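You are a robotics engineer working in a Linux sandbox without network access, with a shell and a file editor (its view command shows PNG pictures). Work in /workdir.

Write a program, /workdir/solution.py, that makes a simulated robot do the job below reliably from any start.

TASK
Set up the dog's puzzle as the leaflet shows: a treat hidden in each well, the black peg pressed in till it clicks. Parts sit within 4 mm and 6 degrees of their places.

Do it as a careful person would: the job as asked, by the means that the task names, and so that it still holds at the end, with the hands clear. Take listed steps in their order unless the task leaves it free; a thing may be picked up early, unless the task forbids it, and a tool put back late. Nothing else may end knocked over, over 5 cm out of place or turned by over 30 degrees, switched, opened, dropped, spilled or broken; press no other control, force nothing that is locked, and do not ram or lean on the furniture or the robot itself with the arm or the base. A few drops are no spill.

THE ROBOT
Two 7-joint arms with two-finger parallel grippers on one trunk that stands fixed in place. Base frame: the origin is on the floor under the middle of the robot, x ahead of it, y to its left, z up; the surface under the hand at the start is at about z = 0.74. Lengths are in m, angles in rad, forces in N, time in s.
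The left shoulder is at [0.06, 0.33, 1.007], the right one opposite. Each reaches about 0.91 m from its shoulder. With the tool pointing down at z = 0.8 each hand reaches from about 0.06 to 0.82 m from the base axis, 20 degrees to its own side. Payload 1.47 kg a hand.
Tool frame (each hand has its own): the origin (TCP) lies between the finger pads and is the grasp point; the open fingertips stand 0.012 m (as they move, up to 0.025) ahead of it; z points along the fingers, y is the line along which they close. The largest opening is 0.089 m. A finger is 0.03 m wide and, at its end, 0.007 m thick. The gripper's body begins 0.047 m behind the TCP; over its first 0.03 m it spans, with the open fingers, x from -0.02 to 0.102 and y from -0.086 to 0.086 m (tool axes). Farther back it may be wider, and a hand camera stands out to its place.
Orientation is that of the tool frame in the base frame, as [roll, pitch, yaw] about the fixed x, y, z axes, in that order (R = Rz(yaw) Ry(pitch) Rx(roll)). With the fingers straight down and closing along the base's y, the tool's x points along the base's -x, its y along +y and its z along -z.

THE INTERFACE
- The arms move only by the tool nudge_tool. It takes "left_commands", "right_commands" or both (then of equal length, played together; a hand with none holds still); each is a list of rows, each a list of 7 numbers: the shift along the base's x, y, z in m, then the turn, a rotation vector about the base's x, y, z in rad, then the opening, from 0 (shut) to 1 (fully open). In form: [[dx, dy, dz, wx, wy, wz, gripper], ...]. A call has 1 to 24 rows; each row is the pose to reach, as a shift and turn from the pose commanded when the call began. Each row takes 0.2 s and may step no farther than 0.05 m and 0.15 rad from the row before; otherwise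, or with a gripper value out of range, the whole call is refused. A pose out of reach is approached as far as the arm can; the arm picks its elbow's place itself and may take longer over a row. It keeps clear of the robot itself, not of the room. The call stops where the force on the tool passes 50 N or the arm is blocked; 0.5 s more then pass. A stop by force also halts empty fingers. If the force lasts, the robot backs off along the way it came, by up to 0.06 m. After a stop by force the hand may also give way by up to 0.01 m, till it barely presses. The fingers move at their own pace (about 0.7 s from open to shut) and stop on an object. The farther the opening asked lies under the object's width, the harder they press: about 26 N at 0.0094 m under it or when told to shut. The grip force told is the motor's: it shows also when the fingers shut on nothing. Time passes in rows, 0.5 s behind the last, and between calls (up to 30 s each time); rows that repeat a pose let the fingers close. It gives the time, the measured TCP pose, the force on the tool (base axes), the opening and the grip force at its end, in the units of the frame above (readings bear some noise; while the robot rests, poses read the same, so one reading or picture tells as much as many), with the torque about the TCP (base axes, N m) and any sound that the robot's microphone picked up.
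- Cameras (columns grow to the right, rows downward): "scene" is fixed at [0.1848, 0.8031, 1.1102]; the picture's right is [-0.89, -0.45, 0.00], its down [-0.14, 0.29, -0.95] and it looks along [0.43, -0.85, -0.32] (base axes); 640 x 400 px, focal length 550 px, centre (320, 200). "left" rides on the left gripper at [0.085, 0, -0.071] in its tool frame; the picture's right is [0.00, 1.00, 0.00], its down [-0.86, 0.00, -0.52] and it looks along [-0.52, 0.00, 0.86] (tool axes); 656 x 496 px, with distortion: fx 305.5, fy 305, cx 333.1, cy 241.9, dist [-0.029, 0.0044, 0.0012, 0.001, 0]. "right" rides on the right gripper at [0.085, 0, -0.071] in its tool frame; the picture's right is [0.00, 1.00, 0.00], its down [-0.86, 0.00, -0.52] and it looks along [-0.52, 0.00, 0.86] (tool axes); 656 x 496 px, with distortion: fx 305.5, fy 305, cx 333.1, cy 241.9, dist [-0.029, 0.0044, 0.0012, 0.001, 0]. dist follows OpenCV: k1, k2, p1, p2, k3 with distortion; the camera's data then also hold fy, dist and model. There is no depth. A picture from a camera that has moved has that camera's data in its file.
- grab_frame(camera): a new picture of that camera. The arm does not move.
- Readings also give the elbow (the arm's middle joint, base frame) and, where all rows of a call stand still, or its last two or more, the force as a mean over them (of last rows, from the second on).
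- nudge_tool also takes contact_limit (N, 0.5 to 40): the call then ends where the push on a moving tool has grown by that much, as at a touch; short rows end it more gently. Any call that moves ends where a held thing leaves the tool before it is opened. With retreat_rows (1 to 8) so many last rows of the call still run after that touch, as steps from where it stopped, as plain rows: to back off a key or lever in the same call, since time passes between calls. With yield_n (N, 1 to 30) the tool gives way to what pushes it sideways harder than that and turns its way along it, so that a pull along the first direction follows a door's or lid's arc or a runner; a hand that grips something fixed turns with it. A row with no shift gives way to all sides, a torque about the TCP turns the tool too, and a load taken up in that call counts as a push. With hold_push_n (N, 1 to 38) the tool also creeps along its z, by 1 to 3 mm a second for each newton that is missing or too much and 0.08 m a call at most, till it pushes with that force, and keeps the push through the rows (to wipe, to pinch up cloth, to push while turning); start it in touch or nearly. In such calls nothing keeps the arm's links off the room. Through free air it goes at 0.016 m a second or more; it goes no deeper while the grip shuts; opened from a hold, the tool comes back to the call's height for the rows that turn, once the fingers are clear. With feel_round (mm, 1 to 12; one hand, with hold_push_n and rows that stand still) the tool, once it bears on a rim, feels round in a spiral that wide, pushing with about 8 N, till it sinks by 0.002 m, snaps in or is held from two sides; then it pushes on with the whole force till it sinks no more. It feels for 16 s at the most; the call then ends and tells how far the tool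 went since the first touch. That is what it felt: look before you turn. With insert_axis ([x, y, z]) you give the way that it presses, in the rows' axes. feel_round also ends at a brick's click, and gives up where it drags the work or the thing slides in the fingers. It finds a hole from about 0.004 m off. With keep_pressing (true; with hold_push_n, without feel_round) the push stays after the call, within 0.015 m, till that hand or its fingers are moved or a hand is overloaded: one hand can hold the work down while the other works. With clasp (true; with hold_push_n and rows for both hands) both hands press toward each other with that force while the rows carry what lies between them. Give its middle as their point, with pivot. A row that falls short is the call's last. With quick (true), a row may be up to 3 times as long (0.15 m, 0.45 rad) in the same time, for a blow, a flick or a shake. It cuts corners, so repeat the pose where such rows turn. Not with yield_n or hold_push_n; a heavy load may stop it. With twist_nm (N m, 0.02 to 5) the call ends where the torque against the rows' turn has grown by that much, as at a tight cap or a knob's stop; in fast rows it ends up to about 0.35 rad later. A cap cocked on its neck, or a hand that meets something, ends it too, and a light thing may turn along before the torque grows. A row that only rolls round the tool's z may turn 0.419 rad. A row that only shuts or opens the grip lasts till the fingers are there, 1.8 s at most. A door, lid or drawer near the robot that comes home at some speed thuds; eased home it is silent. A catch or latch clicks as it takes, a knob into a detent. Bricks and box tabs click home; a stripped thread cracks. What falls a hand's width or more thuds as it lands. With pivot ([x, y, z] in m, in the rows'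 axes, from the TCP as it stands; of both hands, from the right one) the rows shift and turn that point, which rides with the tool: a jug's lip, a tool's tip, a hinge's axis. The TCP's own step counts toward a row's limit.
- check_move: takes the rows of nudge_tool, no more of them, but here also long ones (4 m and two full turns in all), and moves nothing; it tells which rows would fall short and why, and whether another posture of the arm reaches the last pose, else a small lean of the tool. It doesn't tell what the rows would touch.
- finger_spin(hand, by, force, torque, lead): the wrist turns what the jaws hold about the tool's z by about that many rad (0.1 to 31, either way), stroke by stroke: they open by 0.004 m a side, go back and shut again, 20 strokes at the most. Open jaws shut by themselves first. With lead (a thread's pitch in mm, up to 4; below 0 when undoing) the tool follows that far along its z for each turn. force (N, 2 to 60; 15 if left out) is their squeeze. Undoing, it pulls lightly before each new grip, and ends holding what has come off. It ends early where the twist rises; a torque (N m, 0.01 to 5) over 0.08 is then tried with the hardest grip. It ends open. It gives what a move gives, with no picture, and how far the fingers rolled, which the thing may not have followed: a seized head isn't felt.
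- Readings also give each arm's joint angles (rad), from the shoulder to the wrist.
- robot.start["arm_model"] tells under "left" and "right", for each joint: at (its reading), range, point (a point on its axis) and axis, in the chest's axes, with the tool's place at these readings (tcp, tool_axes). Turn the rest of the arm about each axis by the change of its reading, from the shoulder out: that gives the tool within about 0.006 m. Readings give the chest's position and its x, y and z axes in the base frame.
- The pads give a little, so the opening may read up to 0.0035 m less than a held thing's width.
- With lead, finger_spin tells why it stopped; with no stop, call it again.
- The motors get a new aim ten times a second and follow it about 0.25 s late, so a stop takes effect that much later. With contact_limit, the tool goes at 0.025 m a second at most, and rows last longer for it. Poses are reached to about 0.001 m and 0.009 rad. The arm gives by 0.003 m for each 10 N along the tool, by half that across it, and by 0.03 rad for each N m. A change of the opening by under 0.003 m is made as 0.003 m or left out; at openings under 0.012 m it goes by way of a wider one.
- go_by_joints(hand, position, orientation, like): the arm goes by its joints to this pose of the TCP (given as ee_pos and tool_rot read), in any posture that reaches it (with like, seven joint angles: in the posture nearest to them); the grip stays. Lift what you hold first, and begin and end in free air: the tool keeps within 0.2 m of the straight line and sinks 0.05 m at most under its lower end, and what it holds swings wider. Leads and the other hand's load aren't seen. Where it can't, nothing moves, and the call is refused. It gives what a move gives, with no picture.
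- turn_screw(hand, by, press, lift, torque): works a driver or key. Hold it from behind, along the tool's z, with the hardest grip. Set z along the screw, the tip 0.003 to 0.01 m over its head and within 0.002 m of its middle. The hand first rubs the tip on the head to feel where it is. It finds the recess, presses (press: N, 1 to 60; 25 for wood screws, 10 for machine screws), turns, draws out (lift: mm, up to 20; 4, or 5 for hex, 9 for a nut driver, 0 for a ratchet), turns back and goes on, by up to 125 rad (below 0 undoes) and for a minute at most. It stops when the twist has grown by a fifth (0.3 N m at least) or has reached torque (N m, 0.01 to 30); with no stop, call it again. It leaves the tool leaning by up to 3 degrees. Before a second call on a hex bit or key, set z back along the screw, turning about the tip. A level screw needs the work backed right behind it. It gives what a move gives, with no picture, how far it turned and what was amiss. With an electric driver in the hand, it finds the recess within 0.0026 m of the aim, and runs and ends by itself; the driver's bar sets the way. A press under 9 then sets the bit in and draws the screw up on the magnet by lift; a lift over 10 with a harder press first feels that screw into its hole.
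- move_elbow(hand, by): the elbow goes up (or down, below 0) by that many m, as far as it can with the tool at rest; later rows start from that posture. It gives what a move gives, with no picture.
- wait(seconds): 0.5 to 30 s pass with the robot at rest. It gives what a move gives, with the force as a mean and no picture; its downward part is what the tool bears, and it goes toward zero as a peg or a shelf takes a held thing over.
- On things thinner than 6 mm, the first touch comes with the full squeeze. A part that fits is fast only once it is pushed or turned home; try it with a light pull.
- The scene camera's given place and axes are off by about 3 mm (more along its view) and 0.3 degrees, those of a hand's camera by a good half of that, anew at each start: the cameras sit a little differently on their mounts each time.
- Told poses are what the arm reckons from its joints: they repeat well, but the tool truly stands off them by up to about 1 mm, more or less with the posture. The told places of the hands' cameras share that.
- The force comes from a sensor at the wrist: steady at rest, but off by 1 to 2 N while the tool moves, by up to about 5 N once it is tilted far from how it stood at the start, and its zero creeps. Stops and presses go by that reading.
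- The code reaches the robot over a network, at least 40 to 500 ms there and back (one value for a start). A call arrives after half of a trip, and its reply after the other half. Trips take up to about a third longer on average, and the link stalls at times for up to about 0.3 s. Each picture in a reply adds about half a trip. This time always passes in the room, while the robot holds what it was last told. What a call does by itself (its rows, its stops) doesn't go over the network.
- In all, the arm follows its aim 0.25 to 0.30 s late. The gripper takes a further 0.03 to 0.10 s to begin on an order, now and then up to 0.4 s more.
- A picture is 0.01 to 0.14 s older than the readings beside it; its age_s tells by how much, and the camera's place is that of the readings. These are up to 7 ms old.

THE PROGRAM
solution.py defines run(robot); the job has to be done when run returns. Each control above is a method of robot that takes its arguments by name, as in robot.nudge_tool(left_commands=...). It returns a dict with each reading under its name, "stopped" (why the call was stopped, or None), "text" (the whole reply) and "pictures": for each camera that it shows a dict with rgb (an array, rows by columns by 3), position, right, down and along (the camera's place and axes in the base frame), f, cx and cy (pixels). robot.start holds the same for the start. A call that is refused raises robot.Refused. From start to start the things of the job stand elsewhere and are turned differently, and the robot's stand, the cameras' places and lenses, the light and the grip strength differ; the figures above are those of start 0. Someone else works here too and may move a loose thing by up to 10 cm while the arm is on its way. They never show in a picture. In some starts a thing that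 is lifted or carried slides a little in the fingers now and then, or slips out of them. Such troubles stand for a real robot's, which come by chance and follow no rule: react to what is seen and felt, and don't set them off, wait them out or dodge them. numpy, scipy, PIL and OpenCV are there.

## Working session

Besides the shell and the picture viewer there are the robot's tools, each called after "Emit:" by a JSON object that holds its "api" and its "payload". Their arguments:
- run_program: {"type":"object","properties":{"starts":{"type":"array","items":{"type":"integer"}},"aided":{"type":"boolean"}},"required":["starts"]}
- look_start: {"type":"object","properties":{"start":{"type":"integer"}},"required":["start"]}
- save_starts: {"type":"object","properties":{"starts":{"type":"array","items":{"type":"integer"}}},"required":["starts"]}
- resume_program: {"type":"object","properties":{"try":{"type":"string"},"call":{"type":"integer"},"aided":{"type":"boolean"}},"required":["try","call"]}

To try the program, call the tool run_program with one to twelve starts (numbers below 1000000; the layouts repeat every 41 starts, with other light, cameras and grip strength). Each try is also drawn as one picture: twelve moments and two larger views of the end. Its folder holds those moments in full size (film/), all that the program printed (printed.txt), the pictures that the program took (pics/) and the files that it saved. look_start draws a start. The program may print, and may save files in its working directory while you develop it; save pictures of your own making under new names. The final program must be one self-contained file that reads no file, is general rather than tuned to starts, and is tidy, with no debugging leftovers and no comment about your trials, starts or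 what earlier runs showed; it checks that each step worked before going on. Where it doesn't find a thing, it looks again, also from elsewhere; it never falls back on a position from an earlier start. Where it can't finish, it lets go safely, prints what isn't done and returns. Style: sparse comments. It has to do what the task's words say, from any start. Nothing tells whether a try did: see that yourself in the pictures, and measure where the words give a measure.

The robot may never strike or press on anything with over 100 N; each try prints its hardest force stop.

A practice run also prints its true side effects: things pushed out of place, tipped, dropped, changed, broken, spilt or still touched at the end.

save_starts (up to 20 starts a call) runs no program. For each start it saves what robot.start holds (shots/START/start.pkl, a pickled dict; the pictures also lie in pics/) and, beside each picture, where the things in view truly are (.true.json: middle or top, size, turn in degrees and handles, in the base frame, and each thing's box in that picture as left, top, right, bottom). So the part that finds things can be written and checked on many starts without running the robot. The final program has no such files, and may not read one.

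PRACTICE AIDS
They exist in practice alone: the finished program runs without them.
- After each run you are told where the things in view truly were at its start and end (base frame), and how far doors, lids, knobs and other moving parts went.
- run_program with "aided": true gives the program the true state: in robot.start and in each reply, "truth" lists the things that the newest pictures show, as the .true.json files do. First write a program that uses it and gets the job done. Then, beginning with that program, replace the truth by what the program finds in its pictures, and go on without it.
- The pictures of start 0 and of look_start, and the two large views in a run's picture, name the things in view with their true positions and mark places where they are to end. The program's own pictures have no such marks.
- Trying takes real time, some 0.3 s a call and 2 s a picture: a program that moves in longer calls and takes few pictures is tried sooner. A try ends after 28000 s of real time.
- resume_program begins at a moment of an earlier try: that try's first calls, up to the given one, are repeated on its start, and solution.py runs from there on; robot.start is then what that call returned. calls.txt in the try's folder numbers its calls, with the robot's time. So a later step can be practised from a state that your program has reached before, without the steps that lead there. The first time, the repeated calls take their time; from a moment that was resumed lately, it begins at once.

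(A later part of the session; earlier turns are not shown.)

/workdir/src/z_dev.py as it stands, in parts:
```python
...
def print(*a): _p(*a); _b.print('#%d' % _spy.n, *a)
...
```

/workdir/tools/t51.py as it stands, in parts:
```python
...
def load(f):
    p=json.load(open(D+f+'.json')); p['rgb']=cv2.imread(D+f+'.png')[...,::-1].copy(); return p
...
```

```bash
cd /workdir; python - <<'E'
import pickle,numpy as np
L=pickle.load(open('runs/037_start510/looks.pkl','rb'))
c,s=np.cos(np.radians(21)),np.sin(np.radians(21))
for i,l in enumerate(L[12:80],13):
    ts=[t for t in (l['truth'] or []) if t['name']=='dog treat']
    o=[]
    for t in ts:
        d=np.array(t['centre'])-(0.573,-0.019,0.74); x,y=c*d[0]+s*d[1],-s*d[0]+c*d[1]
        if abs(y)<0.12: o.append((round(x*1000),round(y*1000),round(d[2]*1000),t['tilt'],t['yaw']))
    print(i,l['n'],l['chain'],o)
E
cut -c1-230 runs/037_start510/log.txt | awk '/^#225 /{p=1} p' | head -110; sed -n 1,60p src/a_model.py
```

```text
13 41 view_of<check_well [(-110, 45, 15, 0, -165.0)]
14 43 take<bring [(-110, 45, 15, 0, -165.0)]
15 54 view_of<check_well [(-109, 46, 15, 0, -162.0), (-108, 40, 31, 90, -70.0)]
16 56 view_of<check_well [(-109, 46, 15, 0, -162.0), (-108, 40, 31, 90, -70.0)]
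17 58 view_of<check_well [(-109, 46, 15, 0, -162.0), (-108, 40, 31, 90, -70.0)]
18 60 view_of<check_well [(-109, 46, 15, 0, -162.0), (-108, 40, 31, 90, -70.0)]
19 62 view_of<count_treats [(-109, 46, 15, 0, -162.0), (-108, 40, 31, 90, -70.0)]
20 66 view_of<count_treats [(-109, 46, 15, 0, -162.0), (-108, 40, 31, 90, -70.0)]
21 70 view_of<count_treats [(-109, 46, 15, 0, -162.0), (-108, 40, 31, 90, -70.0)]
22 72 view_of<count_treats [(-109, 46, 15, 0, -162.0), (-108, 40, 31, 90, -70.0)]
23 76 view_of<count_treats [(-109, 46, 15, 0, -162.0), (-108, 40, 31, 90, -70.0)]
24 79 view_of<count_treats [(-109, 46, 15, 0, -162.0), (-108, 40, 31, 90, -70.0)]
25 81 view_of<count_treats [(-109, 46, 15, 0, -162.0), (-108, 40, 31, 90, -70.0)]
26 84 view_of<count_treats [(-109, 46, 15, 0, -162.0), (-108, 40, 31, 90, -70.0)]
27 86 view_of<count_treats [(-109, 46, 15, 0, -162.0), (-108, 40, 31, 90, -70.0)]
28 88 view_of<count_treats [(-109, 46, 15, 0, -162.0), (-108, 40, 31, 90, -70.0)]
29 91 view_of<count_treats [(-109, 46, 15, 0, -162.0), (-108, 40, 31, 90, -70.0)]
30 94 view_of<count_treats [(-109, 46, 15, 0, -162.0), (-108, 40, 31, 90, -70.0)]
31 97 view_of<check_well [(-109, 46, 15, 0, -162.0), (-108, 40, 31, 90, -70.0)]
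32 99 view_of<check_well [(-109, 46, 15, 0, -162.0), (-108, 40, 31, 90, -70.0)]
33 101 view_of<check_well [(-109, 46, 15, 0, -162.0), (-108, 40, 31, 90, -70.0)]
34 104 view_of<check_well [(-109, 46, 15, 0, -162.0), (-108, 40, 31, 90, -70.0)]
35 107 view_of<check_well [(-109, 46, 15, 0, -162.0), (-108, 40, 31, 90, -70.0)]
36 110 take<bring [(-109, 46, 15, 0, -162.0), (-108, 40, 31, 90, -70.0)]
37 116 hover<set_down [(-59, 45, 75, 0, -158.0), (-109, 46, 15, 0, -162.0), (-108, 40, 31, 90, -70.0)]
38 122 view_of<check_well [(-60, 44, 15, 0, -158.0), (-109, 46, 15, 0, -162.0), (-108, 40, 31, 90, -67.0)]
39 125 view_of<count_treats [(-60, 44, 15, 0, -158.0), (-109, 46, 15, 0, -162.0), (-108, 40, 31, 90, -67.0)]
40 129 view_of<count_treats [(-60, 44, 15, 0, -158.0), (-109, 46, 15, 0, -162.0), (-108, 40, 31, 90, -67.0)]
41 131 view_of<count_treats [(-60, 44, 15, 0, -158.0), (-109, 46, 15, 0, -162.0), (-108, 40, 31, 90, -67.0)]
42 134 view_of<count_treats [(-60, 44, 15, 0, -158.0), (-109, 46, 15, 0, -162.0), (-108, 40, 31, 90, -67.0)]
43 137 take<bring [(-60, 44, 15, 0, -158.0), (-109, 46, 15, 0, -162.0), (-108, 40, 31, 90, -67.0)]
44 139 view_of<check_well [(-60, 44, 15, 0, -158.0), (-109, 46, 15, 0, -162.0), (-108, 40, 31, 90, -67.0)]
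45 141 view_of<check_well [(-60, 44, 15, 0, -158.0), (-109, 46, 15, 0, -162.0), (-108, 40, 31, 90, -67.0)]
46 143 view_of<check_well [(-60, 44, 15, 0, -158.0), (-109, 46, 15, 0, -162.0), (-108, 40, 31, 90, -67.0)]
47 145 view_of<count_treats [(-60, 44, 15, 0, -158.0), (-109, 46, 15, 0, -162.0), (-108, 40, 31, 90, -67.0)]
48 148 view_of<count_treats [(-60, 44, 15, 0, -158.0), (-109, 46, 15, 0, -162.0), (-108, 40, 31, 90, -67.0)]
49 151 view_of<count_treats [(-60, 44, 15, 0, -158.0), (-109, 46, 15, 0, -162.0), (-108, 40, 31, 90, -67.0)]
50 153 view_of<count_treats [(-60, 44, 15, 0, -158.0), (-109, 46, 15, 0, -162.0), (-108, 40, 31, 90, -67.0)]
51 156 view_of<count_treats [(-60, 44, 15, 0, -158.0), (-109, 46, 15, 0, -162.0), (-108, 40, 31, 90, -67.0)]
52 158 take<bring [(-60, 44, 15, 0, -158.0), (-109, 46, 15, 0, -162.0), (-108, 40, 31, 90, -67.0)]
53 161 view_of<check_well [(-60, 44, 15, 0, -158.0), (-109, 46, 15, 0, -162.0), (-108, 40, 31, 90, -67.0)]
54 164 view_of<check_well [(-60, 44, 15, 0, -158.0), (-109, 46, 15, 0, -162.0), (-108, 40, 31, 90, -67.0)]
55 166 view_of<check_well [(-60, 44, 15, 0, -158.0), (-109, 46, 15, 0, -162.0), (-108, 40, 31, 90, -67.0)]
56 169 view_of<count_treats [(-60, 44, 15, 0, -158.0), (-109, 46, 15, 0, -162.0), (-108, 40, 31, 90, -67.0)]
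57 172 view_of<count_treats [(-60, 44, 15, 0, -158.0), (-109, 46, 15, 0, -162.0), (-108, 40, 31, 90, -67.0)]
58 175 view_of<count_treats [(-60, 44, 15, 0, -158.0), (-109, 46, 15, 0, -162.0), (-108, 40, 31, 90, -67.0)]
59 177 view_of<count_treats [(-60, 44, 15, 0, -158.0), (-109, 46, 15, 0, -162.0), (-108, 40, 31, 90, -67.0)]
60 181 view_of<count_treats [(-60, 44, 15, 0, -158.0), (-109, 46, 15, 0, -162.0), (-108, 40, 31, 90, -67.0)]
61 184 view_of<count_treats [(-60, 44, 15, 0, -158.0), (-109, 46, 15, 0, -162.0), (-108, 40, 31, 90, -67.0)]
62 186 view_of<count_treats [(-60, 44, 15, 0, -158.0), (-109, 46, 15, 0, -162.0), (-108, 40, 31, 90, -67.0)]
63 189 view_of<count_treats [(-60, 44, 15, 0, -158.0), (-109, 46, 15, 0, -162.0), (-108, 40, 31, 90, -67.0)]
64 191 view_of<count_treats [(-60, 44, 15, 0, -158.0), (-109, 46, 15, 0, -162.0), (-108, 40, 31, 90, -67.0)]
65 193 view_of<count_treats [(-60, 44, 15, 0, -158.0), (-109, 46, 15, 0, -162.0), (-108, 40, 31, 90, -67.0)]
66 196 view_of<count_treats [(-60, 44, 15, 0, -158.0), (-109, 46, 15, 0, -162.0), (-108, 40, 31, 90, -67.0)]
67 199 view_of<count_treats [(-60, 44, 15, 0, -158.0), (-109, 46, 15, 0, -162.0), (-108, 40, 31, 90, -67.0)]
68 202 view_of<check_well [(-60, 44, 15, 0, -158.0), (-109, 46, 15, 0, -162.0), (-108, 40, 31, 90, -67.0)]
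69 205 view_of<check_well [(-60, 44, 15, 0, -158.0), (-109, 46, 15, 0, -162.0), (-108, 40, 31, 90, -67.0)]
70 207 view_of<check_well [(-60, 44, 15, 0, -158.0), (-109, 46, 15, 0, -162.0), (-108, 40, 31, 90, -67.0)]
71 209 view_of<check_well [(-60, 44, 15, 0, -158.0), (-109, 46, 15, 0, -162.0), (-108, 40, 31, 90, -67.0)]
72 212 take<bring [(-60, 44, 15, 0, -158.0), (-109, 46, 15, 0, -162.0), (-108, 40, 31, 90, -67.0)]
73 218 hover<set_down [(-60, 44, 15, 0, -158.0), (-109, 46, 15, 0, -162.0), (-8, 46, 74, 1, -158.0), (-108, 40, 31, 90, -67.0)]
74 225 view_of<check_well [(-60, 44, 15, 0, -158.0), (-109, 46, 15, 0, -162.0), (-8, 45, 15, 0, -161.0), (-108, 40, 31, 90, -67.0)]
75 228 take<bring [(-60, 44, 15, 0, -158.0), (-109, 46, 15, 0, -162.0), (-8, 45, 15, 0, -161.0), (-108, 40, 31, 90, -67.0)]
76 234 hover<set_down [(-60, 44, 15, 0, -158.0), (-109, 46, 15, 0, -162.0), (-8, 45, 15, 0, -161.0), (-108, 40, 31, 90, -67.0)]
77 240 take<shift [(-60, 44, 15, 0, -158.0), (-109, 46, 15, 0, -162.0), (-8, 45, 15, 0, -161.0), (-108, 40, 31, 90, -68.0)]
78 252 view_of<check_slider [(-67, 44, 15, 0, -157.0), (-114, 44, 15, 0, -158.0), (-15, 45, 15, 0, -160.0), (-125, 43, 31, 84, -158.0)]
79 254 take<shift [(-67, 44, 15, 0, -157.0), (-114, 44, 15, 0, -158.0), (-15, 45, 15, 0, -160.0), (-125, 43, 31, 84, -158.0)]
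80 263 view_of<check_slider [(-68, 43, 15, 0, -157.0), (-115, 44, 15, 0, -157.0), (-16, 45, 15, 0, -160.0), (-126, 42, 31, 84, -157.0)]
#225 LOOK 74 left view_of<check_well
    track_board (0.94) {0.94} board [572.71 -18.25 762.98] yaw 20.8 lean 0.1 | err [-0.29  0.75 -0.02] yaw 21.0 tilt 0
    holds_treat True purple <0.44>
    plan right green slider cost 1.46 [ 0.6  -0.49  0.78 -1.31  0.18  0.  ]
#226 t489 l park<take  [ 359.7  461.1 1000. ] F [-0.2, -0.6, -0.6] op 88.8/0  
#227 t491 r take<bring  [ 604.7 -486.   832.5] F [-0.3, -0.5, -0.2] op 42.4/0  
#228 LOOK 75 right take<bring
    sight True [0.78] green slider [ 603.12 -482.67  755.76] yaw 57.0 lean 0.0 | err [ 0.12  2.33 -1.24] yaw -123.0 tilt 0
#229 t493 r take<bring  [ 603.3 -483.4  804. ] F [0.3, -1.0, 0.0] op 42.4/0  
#230 t495 r take<bring {'contact_limit': 4} [ 603.3 -483.7  781.6] F [-0.1, -0.6, 0.5] op 42.4/0  
#231 t496 r grip<take  [ 603.3 -483.6  781.8] F [-0.3, -0.6, 0.9] op 20.8/28  
#232 t499 r bring<slide {'contact_limit': 8} [ 603.  -484.   812.1] F [0.2, -0.8, -0.1] op 20.8/28  
#233 t504 r hover<set_down  [655.3  62.6 850. ] F [-0.1, -0.7, -0.5] op 20.8/28  
#234 LOOK 76 right hover<set_down
    sight_load (0.93) grip [-1.59  0.05 13.71] axis [ 0.17 -0.01 -0.98] green slider [655.79  63.47 825.23] yaw -159.2 lean 0.6 | err [-0.21  0.47  0.23] yaw 21.0 tilt 0
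    track_board (0.95) {0.96} board [572.91 -18.05 763.29] yaw 21.3 lean 0.0 | err [-0.09  0.95  0.29] yaw 21.0 tilt 0
#235 t506 r set_down<bring  [654.4  60.4 827.4] F [-0.2, -0.7, -0.8] op 20.8/28  
#236 t508 r set_down<bring {'contact_limit': 4} [654.2  61.3 814.2] F [0.1, -0.6, -0.2] op 20.8/28  
#237 t509 r grip<release  [654.3  61.3 814.2] F [0.1, -0.8, -0.7] op 28.0/0  
#238 t512 r rise<release  [653.8  61.9 874.2] F [-0.1, -1.0, -0.9] op 28.0/0  
#239 t514 r take<shift  [655.1  62.7 866.1] F [-0.4, -0.5, -0.7] op 42.0/0  [ 0.29  0.92  0.46  1.07 -0.26  1.07 -0.64]
#240 LOOK 77 right take<shift
    track_board (0.95) {0.95} board [573.15 -18.36 763.1 ] yaw 21.3 lean 0.0 | err [0.15 0.64 0.1 ] yaw 21.0 tilt 0
    sight True [0.97] green slider [654.53  61.59 789.06] yaw 21.3 lean 0.0 | err [ 0.53 -0.41  0.06] yaw 21.0 tilt 0
#241 t516 r take<shift  [655.4  61.9 837.5] F [-0.4, -0.7, -0.8] op 42.0/0  
#242 t518 r take<shift {'contact_limit': 4} [654.4  62.1 814.9] F [-0.3, -0.5, -0.5] op 42.0/0  
#243 t519 r grip<take  [654.4  62.1 815. ] F [-0.4, -0.5, -0.5] op 20.8/28  
#244 t523 r shift<slide {'contact_limit': 6} [587.8  36.4 814.9] F [-0.1, -0.8, -0.3] op 20.8/28  [ 0.2   0.72  0.47  1.59 -0.26  0.77 -0.59]
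#245 t527 r shift<slide {'contact_limit': 6} [521.6   9.9 815.7] F [-0.1, -0.7, -0.8] op 20.8/28  [ 0.12  0.52  0.52  1.94 -0.22  0.62 -0.57]
#246 t530 r shift<slide {'contact_limit': 6} [473.6  -8.8 815.6] F [0.4, -1.1, -0.4] op 20.8/28 {'stopped': 'stopped in row 13 (right hand): the force on the tool changed by as much as was asked'} [ 0.07  0.37  0.57  2.16 -0.16  0
#247 t531 r grip<shift  [473.5  -8.9 815.6] F [-0.4, -1.3, -0.5] op 20.8/28  [ 0.07  0.37  0.57  2.16 -0.16  0.53 -0.58]
#248 t533 r grip<release  [473.5  -8.9 815.6] F [-0.3, -0.8, -0.6] op 28.0/0  [ 0.07  0.37  0.57  2.16 -0.16  0.53 -0.58]
#249 t535 r rise<release  [473.5  -8.1 875.6] F [-0.2, -0.8, -0.6] op 28.0/0  [ 0.02  0.24  0.63  2.12 -0.05  0.68 -0.64]
#250 t537 r view_of<check_slider  [478.2 -56.8 850.5] F [-0.3, -0.3, -0.8] op 88.8/0  [-0.3   0.26  0.79  2.24  0.34  0.59 -1.47]
#251 t539 r swing_to<view_of {'hand': 'right'} [478.7 -57.2 850.6] F [-0.3, -0.7, -1.1] op 88.8/0  [ 0.45  0.19  0.02  2.21  0.61  0.68 -1.66]
#252 LOOK 78 right view_of<check_slider
    track_board (0.96) {0.92} board [567.76 -20.33 763.24] yaw 22.1 lean 0.0 | err [0.76 0.67 0.24] yaw 22.0 tilt 0
    sight True [0.98] green slider [474.68  -9.56 789.21] yaw 22.1 lean 0.0 | err [ 0.68 -0.56  0.21] yaw 22.0 tilt 0
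#253 t542 r take<shift  [474.5  -9.5 864.3] F [-0.2, -0.5, -0.3] op 42.0/0  
#254 LOOK 79 right take<shift
    track_board (0.94) {0.93} board [567.08 -20.06 762.88] yaw 22.1 lean 0.1 | err [ 0.08  0.94 -0.12] yaw 22.0 tilt 0
    sight True [0.98] green slider [474.48  -9.15 788.89] yaw 22.1 lean 0.1 | err [ 0.48 -0.15 -0.11] yaw 22.0 tilt 0
#255 t544 r take<shift  [473.7  -9.1 836. ] F [-0.3, -0.4, -0.3] op 42.0/0  
#256 t546 r take<shift {'contact_limit': 4} [474.2  -9.3 813.2] F [-0.2, -0.4, -0.4] op 42.0/0  
#257 t548 r grip<take  [474.2  -9.4 813.3] F [-0.3, -0.7, -0.2] op 20.8/28  
#258 t549 r shift<slide {'contact_limit': 6} [469.  -12.5 813.9] F [1.9, 0.5, -0.1] op 20.8/28 {'stopped': 'stopped in row 3 (right hand): the force on the tool changed by as much as was asked'} [ 0.62  0.36  0.04  2.05 -0.03  0.7
#259 t550 r grip<shift  [469.  -12.5 813.9] F [2.1, 0.7, -0.2] op 20.8/28  
#260 t551 r grip<release  [469.  -12.5 813.9] F [-0.2, -0.4, -0.2] op 28.0/0  
#261 t554 r rise<release  [468.1 -12.5 874.1] F [0.0, -0.9, -0.2] op 28.0/0  
#262 t557 r view_of<check_slider  [473.2 -58.4 850.6] F [-0.2, -0.6, -0.5] op 88.8/0  
#263 LOOK 80 right view_of<check_slider
    track_board (0.95) {0.92} board [566.48 -20.7  763.31] yaw 22.4 lean 0.0 | err [0.48 0.3  0.31] yaw 22.0 tilt 0
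    sight True [0.98] green slider [470.68 -11.49 789.28] yaw 22.4 lean 0.0 | err [0.68 0.51 0.28] yaw 22.0 tilt 0
#264 t560 r take<shift  [470.3 -10.3 863.8] F [0.1, -0.9, -0.3] op 42.0/0  
#265 LOOK 81 right take<shift
    track_board (0.94) {0.93} board [566.03 -20.6  762.92] yaw 22.4 lean 0.1 | err [ 0.03  0.4  -0.08] yaw 22.0 tilt 0
    sight True [0.98] green slider [470.69 -11.21 788.92] yaw 22.4 lean 0.1 | err [ 0.69  0.79 -0.08] yaw 22.0 tilt 0
#266 t562 r take<shift  [470.1 -11.  835.9] F [-0.2, -0.7, -0.2] op 42.0/0  
#267 t564 r take<shift {'contact_limit': 4} [470.8 -11.7 813.7] F [0.1, -0.6, 0.2] op 42.0/0  
#268 t566 r grip<take  [470.9 -11.7 814.1] F [-0.1, -0.8, 0.8] op 20.8/28  
#269 t567 r shift<slide {'contact_limit': 6} [468.6 -13.  814.3] F [0.4, -0.9, 0.0] op 20.8/28 {'stopped': 'stopped in row 3 (right hand): the force on the tool changed by as much as was asked'} [ 0.58  0.36  0.08  2.04 -0.04  0.7
#270 t568 r grip<shift  [468.7 -12.9 814.3] F [0.3, -0.8, 0.0] op 20.8/28  
#271 t569 r grip<release  [468.8 -12.9 814.3] F [0.3, -0.5, 0.0] op 28.0/0  
#272 t571 r rise<release  [468.6 -13.  874.6] F [-0.1, -0.7, -0.4] op 28.0/0  
#273 t574 r view_of<check_slider  [472.6 -60.7 850. ] F [-0.2, -0.6, -0.6] op 88.8/0  
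#274 LOOK 82 right view_of<check_slider
    track_board (0.95) {0.92} board [564.34 -21.65 763.13] yaw 22.6 lean 0.0 | err [0.34 0.35 0.13] yaw 23.0 tilt 0
    sight True [0.98] green slider [469.23 -12.57 789.1 ] yaw 22.6 lean 0.0 | err [0.23 0.43 0.1 ] yaw 22.0 tilt 0
#275 t577 r take<shift  [469.3 -12.1 864.5] F [0.1, -0.5, -0.4] op 41.6/0  
#276 LOOK 83 right take<shift
    track_board (0.94) {0.93} board [563.95 -21.33 763.14] yaw 22.7 lean 0.1 | err [-0.05  0.67  0.14] yaw 23.0 tilt 0
    sight True [0.98] green slider [469.41 -12.08 789.14] yaw 22.7 lean 0.1 | err [0.41 0.92 0.14] yaw 22.0 tilt 0
#277 t579 r take<shift  [469.6 -12.  835.6] F [0.0, -0.5, -0.1] op 41.6/0  
#278 t581 r take<shift {'contact_limit': 4} [469.3 -12.4 814.6] F [0.0, -0.7, 0.2] op 41.6/0  
#279 t583 r grip<take  [469.2 -12.5 814.4] F [-0.1, -0.6, 0.2] op 20.8/28  
#280 t584 r shift<slide {'contact_limit': 6} [465.8 -14.1 814.4] F [0.1, -2.0, 0.5] op 20.8/28 {'stopped': 'stopped in row 3 (right hand): the force on the tool changed by as much as was asked'} [ 0.56  0.35  0.11  2.06 -0.07  0.7
#281 t585 r grip<shift  [465.8 -14.1 814.5] F [-0.1, -2.6, 0.0] op 20.8/28  
#282 t586 r grip<release  [466.4 -13.3 814.7] F [-0.1, -0.4, 0.0] op 28.0/0  
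#283 t588 r rise<release  [466.1 -12.8 875.5] F [0.2, -0.7, 0.0] op 28.0/0  
#284 t591 r view_of<check_slider  [470.8 -62.2 850.9] F [-0.4, -0.4, -0.7] op 88.8/0  
#285 LOOK 84 right view_of<check_slider
    track_board (0.96) {0.92} board [562.11 -22.39 763.07] yaw 23.0 lean 0.0 | err [1.11 0.61 0.07] yaw 23.0 tilt 0
    sight True [0.97] green slider [466.93 -13.89 789.03] yaw 23.0 lean 0.0 | err [0.93 0.11 0.03] yaw 23.0 tilt 0
Trying again: the green slider is not in its place
#286 t596 r take<shift  [467.6 -14.9 864.1] F [0.1, -0.2, -0.2] op 41.6/0  
#287 LOOK 85 right take<shift
    track_board (0.94) {0.93} board [561.68 -22.18 762.85] yaw 23.0 lean 0.1 | err [ 0.68  0.82 -0.15] yaw 23.0 tilt 0
    sight True [0.98] green slider [467.   -13.49 788.86] yaw 23.0 lean 0.1 | err [ 1.    0.51 -0.14] yaw 23.0 tilt 0
#288 t597 r take<shift  [466.8 -13.7 835.8] F [0.0, -0.7, -0.1] op 41.6/0  
#289 t599 r take<shift {'contact_limit': 4} [466.8 -13.6 813.7] F [0.2, -0.5, 0.0] op 41.6/0  
#290 t601 r grip<take  [466.9 -13.6 814. ] F [0.2, -0.8, 0.2] op 20.8/28  
#291 t602 r shift<slide {'contact_limit': 6} [463.5 -15.5 814.3] F [0.0, -1.3, 0.6] op 20.8/28 {'stopped': 'stopped in row 3 (right hand): the force on the tool changed by as much as was asked'} [ 0.53  0.35  0.14  2.07 -0.07  0.7
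#292 t603 r grip<shift  [463.7 -15.4 814.3] F [0.2, -1.0, 0.0] op 20.8/28  
#293 t604 r grip<release  [463.7 -15.4 814.3] F [0.3, -0.5, -0.1] op 28.0/0  
#294 t606 r rise<release  [464.3 -15.6 874.5] F [-0.1, -0.3, -0.4] op 28.0/0  
#295 t609 r view_of<check_slider  [468.4 -63.2 850.1] F [-0.3, -0.4, -0.5] op 88.8/0  
#296 LOOK 86 right view_of<check_slider
    track_board (0.95) {0.92} board [559.76 -23.37 763.23] yaw 23.3 lean 0.0 | err [0.76 0.63 0.23] yaw 23.0 tilt 0
    sight True [0.98] green slider [464.26 -15.44 789.2 ] yaw 23.3 lean 0.0 | err [ 0.26 -0.44  0.2 ] yaw 23.0 tilt 0
#297 t612 r take<shift  [465.  -15.3 864.7] F [0.0, -0.3, -0.2] op 42.4/0  
#298 LOOK 87 right take<shift
    track_board (0.93) {0.93} board [559.73 -23.03 762.93] yaw 23.3 lean 0.1 | err [ 0.73  0.97 -0.07] yaw 23.0 tilt 0
    sight True [0.99] green slider [464.65 -14.97 788.93] yaw 23.3 lean 0.1 | err [ 0.65  0.03 -0.07] yaw 23.0 tilt 0
#299 t614 r take<shift  [464.8 -14.9 835.6] F [-0.1, -0.3, 0.3] op 42.4/0  
#300 t616 r take<shift {'contact_limit': 4} [465.  -14.9 813.5] F [-0.3, -0.4, 0.0] op 42.4/0  
#301 t618 r grip<take  [465.1 -14.8 813.7] F [-0.3, -0.5, -0.1] op 20.8/28  
#302 t619 r shift<slide {'contact_limit': 6} [461.4 -16.5 814. ] F [-0.4, -0.5, 0.2] op 20.8/28 {'stopped': 'stopped in row 3 (right hand): the force on the tool changed by as much as was asked'} [ 0.5   0.34  0.17  2.08 -0.08  0.
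#303 t620 r grip<shift  [461.5 -16.4 814.1] F [-0.2, -0.2, 0.0] op 20.8/28  
#304 t621 r grip<release  [461.5 -16.4 814.1] F [-0.2, -0.3, 0.0] op 28.0/0  
#305 t623 r rise<release  [461.8 -16.1 874.4] F [0.1, -0.4, -0.2] op 28.0/0  
"""Sets up the dog puzzle in the leaflet's order: treats, sliders, peg, treats, lids."""
import copy

import cv2
import numpy as np
from scipy.ndimage import gaussian_filter
from scipy.spatial import Delaunay
from scipy.spatial.transform import Rotation

MM = 0.001
PI = np.pi
UP = np.array([0.0, 0.0, 1.0])
TABLE_Z = 0.74
CAMERA = np.array([0.085, 0.0, -0.071])
CAMERA_PITCH = 0.544


class Trouble(Exception):
    """A step did not work out."""


# ---------------------------------------------------------------- geometry

def frame(p=(0, 0, 0), w=(0, 0, 0)):
    T = np.eye(4)
    T[:3, :3] = cv2.Rodrigues(np.array(w, float))[0]
    T[:3, 3] = p
    return T


def apply(T, P):
    return np.asarray(P) @ T[:3, :3].T + T[:3, 3]


def inverse(T):
    return np.linalg.inv(T)


def wrap(angle, period=2 * PI):
    return (angle + period / 2) % period - period / 2


def heading(v):
    return np.arctan2(v[..., 1], v[..., 0])


def norm(v):
    return np.linalg.norm(v, axis=-1)


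def lean(T):
    return np.arccos(np.clip(T[2, 2], -1, 1))


def levelled(T):
    return frame((T[0, 3], T[1, 3], TABLE_Z), UP * heading(T[:3, 0]))


def tool_axes(pose):
    """Axes of a pose (x, y, z, yaw, tilt, roll): the camera faces yaw, the fingers swing to it by tilt."""
```

```bash
cd /workdir; cut -c1-230 runs/037_start503/log.txt | awk '/^#15[0-9] /{p=1} p' | grep -v "track_board\|LOOK\|view_of" | head -90
```

```text
#150 t356 l grip<take  [ 699.8 -138.8  768.8] F [0.5, -1.1, -0.2] op 23.6/28  
#151 t358 l bring<lock {'contact_limit': 8} [ 700.  -138.5  799.2] F [0.4, -0.9, -0.1] op 23.6/28  
    sight_load (0.21) grip [-6.66 -0.18 17.75] axis [-0.49  0.01 -0.87] peg [ 726.85 -127.3   780.84] yaw -157.7 lean 82.7 | err [-1.15 -0.3  -1.16] yaw -27.0 tilt 82
#153 t363 l hover<set_down  [ 604.2 -127.4  880. ] F [0.0, 0.4, -0.4] op 23.6/28  [ 0.43  1.07  0.66  0.79 -0.57  1.37 -0.06]
#156 t368 l hover<set_down  [ 577.3 -125.9  880.3] F [0.1, -0.2, -0.1] op 0.0/22 {'stopped': 'DEV DROP peg'} [ 0.38  1.    0.72  0.95 -0.6   1.36 -0.36]
#157 t370 l grip<hover  [ 577.3 -125.9  880.3] F [0.1, 0.1, -0.1] op 0.0/22  [ 0.38  1.    0.72  0.95 -0.6   1.36 -0.36]
Trying again: the peg slipped out of the fingers
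    examine True [0.64] peg [ 643.05 -245.94  749.12] yaw -40.1 lean 82.5 | err [-0.95  0.06 -0.88] yaw 10.0 tilt 82
    plan right peg cost 8.01 [ 0.66 -0.26  0.77 -0.7  -0.5   0.  ]
    stages [4.08 4.11 4.55 4.55 4.57 5.46 5.63 5.79  inf  inf  inf  inf]
    plan right peg cost 4.76 [ 0.66 -0.26  0.77  2.44  0.    0.  ]
#167 t405 r take<bring  [ 657.3 -258.4  816.8] F [-0.1, 0.5, 0.1] op 37.6/0  [-0.26  0.66  0.47  1.63 -0.35  0.93 -2.11]
    sight True [0.75] peg [ 644.09 -246.66  748.18] yaw -40.1 lean 82.5 | err [ 0.09 -0.66 -1.82] yaw 10.0 tilt 82
#169 t408 r take<bring  [ 658.8 -259.3  789.9] F [-0.2, 0.7, 0.1] op 37.6/0  
#170 t410 r take<bring {'contact_limit': 4} [ 658.5 -258.6  768.5] F [-0.3, 0.5, 0.0] op 37.6/0  
#171 t412 r grip<take  [ 658.5 -258.7  768.5] F [-0.2, 0.4, -0.1] op 23.6/28  
#172 t414 r bring<lock {'contact_limit': 8} [ 658.4 -258.5  798.7] F [0.0, 0.3, -0.3] op 23.6/28  [-0.25  0.69  0.45  1.64 -0.36  0.9  -2.1 ]
    sight_load (0.07) grip [ 0.78  0.07 16.16] axis [-0.99  0.   -0.13] peg [ 643.47 -245.77  780.09] yaw -39.9 lean 82.6 | err [-0.53  0.23  0.09] yaw 7.0 tilt 82
#176 t420 r hover<set_down  [ 620.6 -268.7  848.1] F [0.1, 0.8, -0.3] op 0.0/17 {'stopped': 'DEV DROP peg'} [-0.31  0.49  0.48  1.8  -0.28  0.92 -2.03]
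#177 t422 r grip<hover  [ 620.6 -268.7  848.1] F [0.2, 0.8, -0.5] op 0.0/17  [-0.31  0.49  0.48  1.8  -0.28  0.92 -2.03]
Trying again: the peg slipped out of the fingers
#178 t423 r rise<back_off  [ 620.8 -268.7  860.1] F [-0.2, 0.4, -0.2] op 0.0/17  [-0.32  0.47  0.49  1.79 -0.27  0.94 -2.03]
    examine False [0.00] None
    examine True [0.57] peg [ 822.48 -242.09  746.07] yaw 83.4 lean 82.5 | err [-0.52 -0.09 -3.93] yaw -38.0 tilt 82
    plan None peg cost inf None
    stages [4.22 4.25 4.42 4.58 4.99 5.55 5.89 6.84  inf  inf  inf  inf]
    plan None peg cost inf None
    plan None peg cost inf None
    plan None peg cost inf None
Trying again: there is no room beside the peg
    examine True [0.43] peg [ 826.12 -242.71  777.78] yaw -158.1 lean 141.5 | err [ 3.12 -0.71 27.78] yaw -38.0 tilt 82
    plan None peg cost inf None
    stages [4.29 4.53 4.7  4.83 5.24 5.84 6.35 7.18  inf  inf  inf  inf]
    plan None peg cost inf None
    plan None peg cost inf None
    plan right peg cost 8.19 [ 0.81 -0.24  0.79 -0.27  0.35  0.  ]
#202 t499 r take<bring  [ 811.  -238.8  840.5] F [0.4, 0.4, -0.1] op 66.0/0  
    sight True [0.45] peg [ 832.62 -244.26  777.98] yaw -141.7 lean 141.5 | err [ 9.62 -2.26 27.98] yaw -38.0 tilt 82
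Trying again: the peg has shifted
#204 t502 r rise<back_off  [ 811.1 -238.7  859.8] F [0.5, 0.5, -0.4] op 66.0/0  
    plan None peg cost inf None
    stages [4.58 4.86 5.22 5.65 5.72 6.33 7.17 9.58  inf  inf  inf  inf]
    plan None peg cost inf None
    plan None peg cost inf None
    plan right peg cost 8.23 [ 0.83 -0.24  0.8   0.01  0.5   0.  ]
#205 t513 r take<bring  [ 830.8 -244.6  848.3] F [0.5, 0.5, -0.6] op 66.0/0  
    sight True [0.44] peg [ 833.42 -243.52  778.08] yaw -139.9 lean 141.5 | err [10.42 -1.52 28.08] yaw -38.0 tilt 82
#207 t516 r take<bring  [ 831.2 -243.4  821. ] F [0.5, 0.5, -0.6] op 66.0/0  
#208 t518 r take<bring {'contact_limit': 4} [ 831.2 -243.8  798.3] F [0.6, 0.6, -0.2] op 66.0/0  
#209 t520 r grip<take  [ 831.2 -243.4  798.6] F [0.4, 0.7, -0.4] op 0.0/22  
Trying again: the fingers did not close on the peg
#210 t522 r rise<back_off  [ 831.3 -243.8  860.4] F [0.4, 0.6, -0.6] op 0.0/22  
    examine True [0.58] peg [ 822.36 -242.15  746.  ] yaw 83.4 lean 82.5 | err [-0.64 -0.15 -4.  ] yaw -38.0 tilt 82
    plan None peg cost inf None
    stages [4.72 4.88 5.15 5.36 5.68 5.85 6.78 7.5   inf  inf  inf  inf]
    plan None peg cost inf None
    plan None peg cost inf None
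    plan None peg cost inf None
Trying again: there is no way to shift the peg
    examine True [0.62] peg [ 822.17 -242.42  746.16] yaw 1.2 lean 82.5 | err [-0.83 -0.42 -3.84] yaw -38.0 tilt 82
    plan None peg cost inf None
    stages [4.36 4.54 4.88 5.14 5.44 5.67 6.61 8.6   inf  inf  inf  inf]
    plan None peg cost inf None
    plan None peg cost inf None
    plan None peg cost inf None
Trying again: there is no room beside the peg
    examine True [0.54] peg [ 822.22 -242.27  748.05] yaw 83.2 lean 82.5 | err [-0.78 -0.27 -1.95] yaw -38.0 tilt 82
    plan None peg cost inf None
    stages [4.99 5.18 5.22 5.37 5.92 5.94 6.06 7.81  inf  inf  inf  inf]
    plan None peg cost inf None
    plan None peg cost inf None
    plan None peg cost inf None
Trying again: there is no way to shift the peg
    examine True [0.51] peg [ 822.28 -242.45  746.64] yaw 83.4 lean 82.5 | err [-0.72 -0.45 -3.36] yaw -38.0 tilt 82
    plan None peg cost inf None
    stages [ 4.47  4.56  4.63  5.02  5.19  5.94  6.48 10.82   inf   inf   inf   inf]
    plan None peg cost inf None
    plan None peg cost inf None
    plan None peg cost inf None
Trying again: there is no room beside the peg
    examine True [0.43] peg [ 822.26 -242.27  745.62] yaw 83.3 lean 82.5 | err [-0.74 -0.27 -4.38] yaw -38.0 tilt 82
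    plan None peg cost inf None
    stages [ 4.72  4.91  5.15  5.23  5.99  6.23  6.48 10.26   inf   inf   inf   inf]
    plan None peg cost inf None
    plan None peg cost inf None
    plan None peg cost inf None
Trying again: there is no way to shift the peg
    examine True [0.43] peg [ 822.34 -242.24  745.7 ] yaw 83.3 lean 82.5 | err [-0.66 -0.24 -4.3 ] yaw -38.0 tilt 82
    plan None peg cost inf None
    stages [ 4.58  4.64  4.82  5.22  5.87  6.02  6.38 10.68   inf   inf   inf   inf]
```

```bash
cd /workdir; sed -n 60,172p src/a_model.py; grep -n "def squares" -A42 src/c_search.py; cat tools/strayset.py tools/t54.py; cat tools/runs.py
```

```text
    """Axes of a pose (x, y, z, yaw, tilt, roll): the camera faces yaw, the fingers swing to it by tilt."""
    (c, ct, cr), (s, st, sr) = (np.moveaxis(f(pose[..., 3:, None]), -2, 0) for f in (np.cos, np.sin))
    ahead, left = np.concatenate([ct, 0 * ct, st], -1), np.concatenate([-sr * st, -cr, sr * ct], -1)
    return np.stack([c * ahead - s * left, s * ahead + c * left, np.concatenate([cr * st, -sr, -cr * ct], -1)], -2)


def tool_frame(pose):
    T = frame(pose[:3])
    T[:3, :3] = tool_axes(np.asarray(pose))
    return T


# ---------------------------------------------------------------- shapes, as convex pieces given in mm

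def lathe(*profile, at=(0, 0), sides=36):
    a = np.arange(sides) * 2 * PI / sides
    return MM * np.vstack([np.c_[at[0] + r * np.cos(a), at[1] + r * np.sin(a), 0 * a + z] for r, z in profile])


def box(xs, ys, zs, cuts=2):
    return MM * np.array([(x, y, z) for x in np.linspace(*xs, cuts) for y in ys for z in zs], float)


def grid(xs, ys, zs, counts):
    axes = [np.linspace(*span, n) for span, n in zip((xs, ys, zs), counts)]
    return MM * np.stack(np.meshgrid(*axes, indexing="ij"), -1).reshape(-1, 3)


def plate(half_x, half_y, corner, zs):
    a = np.arange(4)[:, None] * PI / 2 + np.linspace(0, PI / 2, 4)
    middles = np.array([(1, 1), (-1, 1), (-1, -1), (1, -1)]) * (half_x - corner, half_y - corner)
    rim = (middles[:, None] + corner * np.stack([np.cos(a), np.sin(a)], -1)).reshape(-1, 2)
    return MM * np.vstack([np.c_[rim, np.full(len(rim), z)] for z in zs])


def fingertip(opening):
    """How far the fingertips stand ahead of the TCP; they swing on 55 mm links."""
    return np.sqrt(0.055 ** 2 - (opening / 2 - 0.009) ** 2) - 0.030


def finger_pieces(opening):
    w, t = opening / 2 / MM, fingertip(opening) / MM
    one = [box((-15, 15), (w, w + 7), (t - 34, t)),
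           box((-10, 10), (w + 1, w + 14), (t - 55, t - 13)),
           np.vstack([box((-15, 15), (w + 4, w + 20), (t - 55, t - 39)), box((-15, 15), (10, 28), (-80, -76))]),
           np.vstack([box((-8, 8), (w + 15, w + 38), (t - 60, t - 52)), box((-8, 8), (27, 43), (-95, -85))])]
    return one + [piece * (1, -1, 1) for piece in one]


BOARD_HALF = (0.15, 0.095)
FLOOR = 32
CHANNEL_Y = 45
CHANNEL_WELLS = {"green": (-110, CHANNEL_Y), "orange": (-59, CHANNEL_Y), "purple": (-8, CHANNEL_Y)}
ROUND_WELLS = {"blue": (95, -50), "yellow": (0, -50), "red": (-95, -50)}
WELLS = {**CHANNEL_WELLS, **ROUND_WELLS}
PEG_HOLE = (27.4, CHANNEL_Y)
PEG_LOOSE, PEG_HOME, PEG_LENGTH = 17, 7, 52
PEG_LEAN = 1.44
DISH_FLOOR = 4
WELL_FLOOR = 7
TREAT_HEIGHT = 16
LID_HEIGHT = 39
BAY = (105, CHANNEL_Y)
SLAB = np.vstack([plate(150, 95, 5, (0, FLOOR)), box((-140, 140), (-95, 95), (0, FLOOR), 15)])
RAILS = [box((-147, 145), (3, 16), (FLOOR, 41), 15), box((-147, 145), (74, 87), (FLOOR, 41), 15),
         box((-147, 60), (3, 24), (41, 46), 11), box((-147, 60), (66, 87), (41, 46), 11),
         box((-147, -136.5), (3, 87), (FLOOR, 46))]

SHAPES = {
    "board": [SLAB] + RAILS,
    "slider": [plate(25, 28, 4.5, (0, 7)), lathe((7.7, 7), (7.7, 20)),
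               lathe((7.7, 20), (10.4, 24), (10.4, 32), (8.3, 34))],
    "lid": [lathe((16.5, 0), (16.5, 7)), lathe((26, 7), (26, 12)), lathe((8, 12), (8, 25)),
            lathe((8, 25), (10.5, 29), (10.5, 37), (9, 39))],
    "peg": [lathe((5, 0), (6.5, 1.7), (6.5, 37)), lathe((6.5, 36.5), (11.7, 39), (11.7, 50.7), (10.7, 52))],
    "treat": [np.vstack([plate(6.7, 6.7, 0.2, (0, 16)), plate(8, 8, 1.5, (0.5, 15.5)), plate(8.5, 8.5, 2, (2, 14))])],
    "block": [plate(25, 25, 2, (0, 18))],
    "leaflet": [MM * np.array([(0.5 * s, y, 0.87 * s) for s in np.linspace(0, 300, 9) for y in (-210, 210)])],
}

# Outlines of the board: colour, whether it lies inside (1) or outside (-1), and pieces.
BOARD_OUTLINES = [("timber", 1, SHAPES["board"]), ("brown", 1, RAILS)] + [
    (colour, side, [lathe((r, FLOOR), at=at, sides=60)])
    for colour, at in ROUND_WELLS.items() for side, r in ((1, 34), (-1, 28))]


def ring_pieces(at):
    inner, outer = (lathe((r, FLOOR), at=at, sides=16) for r in (29.5, 34))
    return [np.array([inner[i - 1], inner[i], outer[i], outer[i - 1]]) for i in range(16)]


# Hue and its half range in degrees, least and most saturation.
COLOURS = {"red": (1, 10, 0.38, 2), "orange": (22, 9, 0.66, 2), "yellow": (49, 8, 0.44, 2),
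           "green": (124, 36, 0.19, 2), "blue": (221, 20, 0.24, 2), "purple": (278, 34, 0.19, 2),
           "brown": (17, 12, 0.24, 0.72), "timber": (28, 20, 0.19, 0.7)}


class Thing:
    def __init__(self, name, kind, colour):
        self.name, self.kind, self.colour = name, kind, colour
        self.pieces = SHAPES[kind]
        self.outlines = BOARD_OUTLINES if kind == "board" else [(colour, 1, self.pieces)]
        self.points = np.vstack(self.pieces)
        self.middle = (self.points.min(0) + self.points.max(0)) / 2
        self.T, self.score, self.missing, self.grip = None, 0.0, False, None

    @property
    def centre(self):
        return apply(self.T, self.middle)

    def solid(self, T=None):
        return [apply(self.T if T is None else T, piece) for piece in self.pieces]

171:def squares(view, T, span):
172-    """How well an even, sharp-edged square like a treat's top shows at each mm of a plane: scores, yaws, places."""
173-    x, y = np.mgrid[-span[0] - 12:span[0] + 13, -span[1] - 12:span[1] + 13]
174-    places = MM * np.stack([x, y, 0 * x], -1)
175-    image = np.log(view.sample(view.rgb, view.project(apply(T, places))) + 0.04)
176-    u, v = np.mgrid[-12:13, -12:13]
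177-    yaws, sides = np.arange(60) * PI / 30, []
178-    for yaw in yaws:
179-        out, along = u * np.cos(yaw) + v * np.sin(yaw), v * np.cos(yaw) - u * np.sin(yaw)
180-        inner, outer = (np.maximum(1 - abs(out - d), 0) * (abs(along) < 5.5) for d in (7, 9.8))
181-        sides.append(norm(cv2.filter2D(image, -1, inner / inner.sum() - outer / outer.sum())))
182-    weakest = np.array(sides).reshape(4, 15, *x.shape).min(0)
183-    mean, power = (cv2.blur(image ** n, (11, 11)) for n in (1, 2))
184-    scores = weakest.max(0) - np.sqrt(np.maximum(power - mean ** 2, 0).sum(-1))
185-    return [result[12:-12, 12:-12] for result in (scores, yaws[weakest.argmax(0)], places)]
186-
187-
188-def on_table(p):
189-    return 0.2 < p[0] < 1.03 and -0.68 < p[1] < 0.6
190-
from runs import *
out=[]; rng=np.random.default_rng(0)
for d in sorted(glob.glob('/workdir/runs/0[0-9][0-9]_*')):
    if not os.path.exists(d+'/looks.pkl') or int(d.split('/')[-1][:3])<11: continue
    R=Run(os.path.basename(d))
    for k,l in enumerate(R.L,1):
        if not l['truth'] or l['load'] or l['opening']<.08 or not l['chain'].startswith('view_of') or 'calibrate' in l['chain'] or 'find_board' in l['chain']: continue
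        S=scene(R,k)
        if S.board.T is None: continue
        v=vw(R,k,S)
        if v.T[2,3]>TABLE_Z+.31 or not v.free(v.project(S.board.centre[None]))[0] or v.T[2,2]>-.85: continue
        tr=[np.array(t['centre']) for t in R.truth(k,'treat')]
        on=[c for c in tr if c[2]>.775 and S.over_board(c) and v.free(v.project(c[None]))[0]]
        if on or 'count' in l['chain'] or rng.random()<.25:
            v.colour('brown'); v.hsv=None; v.rgb=v.rgb.astype(np.float16)
            out.append((os.path.basename(d),k,v.__dict__,l['things'],tr,on)); 
            if on: print(d[-11:],k,l['chain'],[apply(inverse(S.board.T),c)*1000 for c in on])
print(len(out)); pickle.dump(out,open('/tmp/strays.pkl','wb'))
from sim import *
from multiprocessing import Pool
G=vis.glimpses
def case(seed):
    vis.spot_leaflet=lambda *a:None; vis.glimpses=G; J=dry(20+seed,0); rng=np.random.default_rng(seed)
    for a in J.arms: J.park(a)
    J.setbacks=1
    kind=['lid','lid','slider','peg'][seed%4]; t={'lid':J.lids['red'],'slider':J.sliders['purple'],'peg':J.peg}[kind]
    ln=PEG_LEAN if kind=='peg' else rng.choice([0,2.1,2.1,2.1,PI])
    T=resting(t,leaning(rng.uniform(-PI,PI),ln)); where='leaf' if seed%3 else 'board'
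    if where=='leaf':
        P=apply(T,t.points); x=-(P[:,0]-P[:,2]*.577).max()
        t.T=J.leaflet.T@frame((x,rng.uniform(-.2,.2),0))@T
    else:
        k=rng.integers(4); P=apply(T,t.points); half=BOARD_HALF[k%2]
        t.T=J.board.T@frame(w=UP*k*PI/2)@frame((half-P[:,0].min(),rng.uniform(-1,1)*BOARD_HALF[1-k%2],0))@T
    for o in J.things(t,J.board,J.leaflet):
        if norm(o.centre-t.centre)<.06: o.T=None
    H=J.heights(t); normal=any(np.isfinite(J.approaches(a,t,H)[1]).any() for a in J.arms)
    out='%d %s %s lean%.1f at %s normal %s'%(seed,where,kind,ln,t.centre[:2],normal)
    if not normal:
        for f in (J.tug,J.shove):
            t.grip=None; t0=time.process_time()
            try: f(t); out+=' %s ok %s'%(f.__name__,J.robot.berth[False][0])
            except Trouble as e: out+=' %s NO'%f.__name__
            out+=' (%.1fs)'%(time.process_time()-t0)
    return out+(' BAD' if J.robot.bad else '')
if __name__=='__main__':
    for o in Pool(2).imap(case,range(96)): print(o,flush=True)
from vis import *
import pickle
class Run:
    def __init__(s,name):
        s.dir='/workdir/runs/'+name; s.L=pickle.load(open(s.dir+'/looks.pkl','rb'))
        s.files=[f[:-4] for f in sorted(glob.glob(s.dir+'/pics/*.png'),key=lambda f:int(os.path.basename(f).split('_')[0])) if '/000_' not in f]
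    def __getitem__(s,k): return s.L[k-1]
    def view(s,k,mount=None):
        l=s[k]; return View(cam.load(s.files[k-1]),l['tool'],l['opening'],l['mount'] if mount is None else mount,l['grey'])
    def thing(s,k,name):
        kind={'board':'board','peg':'peg','treat':'treat','peg block':'block'}.get(name,name.split()[-1])
        t=Thing(name,kind,{'board':'timber','peg':'black','treat':'brown','block':'brown'}.get(kind,name.split()[0])); t.T=dict(s[k]['things'])[name]; return t
    def truth(s,k,name):
        name={'board':'puzzle board','treat':'dog treat','peg':'locking peg'}.get(name,name)
        return [t for t in s[k]['truth'] if t['name']==name]
def label(im,t):
    cv2.putText(im,str(t),(4,16),0,.55,(0,0,0),3); cv2.putText(im,str(t),(4,16),0,.55,(255,255,255),1); return im
def scene(R,k):
    S=Scene(); d=R[k]['things']
    for t in [S.board,S.leaflet,S.block,*S.parts]: t.T=dict(d).get(t.name)
    for t in S.parts:
        if t.T is not None: S.record(t,t.T)
    return S
def vw(R,k,S):
    v=R.view(k); v.wood=v.mask(S.board.solid()); return v
def err(R,k,t):
    u=R.truth(k,t.name)
    if t.T is None or not u: return None
    u=min(u,key=lambda u:norm(t.centre-u['centre']))
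    return '%s lean %.1f true %s'%((t.centre-u['centre'])*1000, np.degrees(lean(t.T)), u['tilt'])
```

```bash
cd /workdir; cat tools/contact.py; python tools/contact.py 037_start510 19 24; ls view | tail -3
```

```text
import cv2,glob,numpy as np,os,sys
run,a,b=sys.argv[1],int(sys.argv[2]),int(sys.argv[3]); name=sys.argv[4] if len(sys.argv)>4 else 'a'
fs=sorted(glob.glob(f'/workdir/runs/{run}/pics/*.png'),key=lambda f:int(os.path.basename(f).split('_')[0]))[3:]
print(len(fs)); ims=[]
for f in fs[a:b]:
    im=cv2.resize(cv2.imread(f),(240,182),interpolation=cv2.INTER_AREA)
    cv2.putText(im,os.path.basename(f)[:5],(5,20),0,0.6,(0,255,255),2); ims.append(im)
ims+=[ims[0]*0]*(-len(ims)%7)
cv2.imwrite(f'/workdir/view/{name}.png',np.vstack([np.hstack(ims[i:i+7]) for i in range(0,len(ims),7)]))
181
sheet_right1.png
sheet_scene0.png
sheet_scene1.png
```

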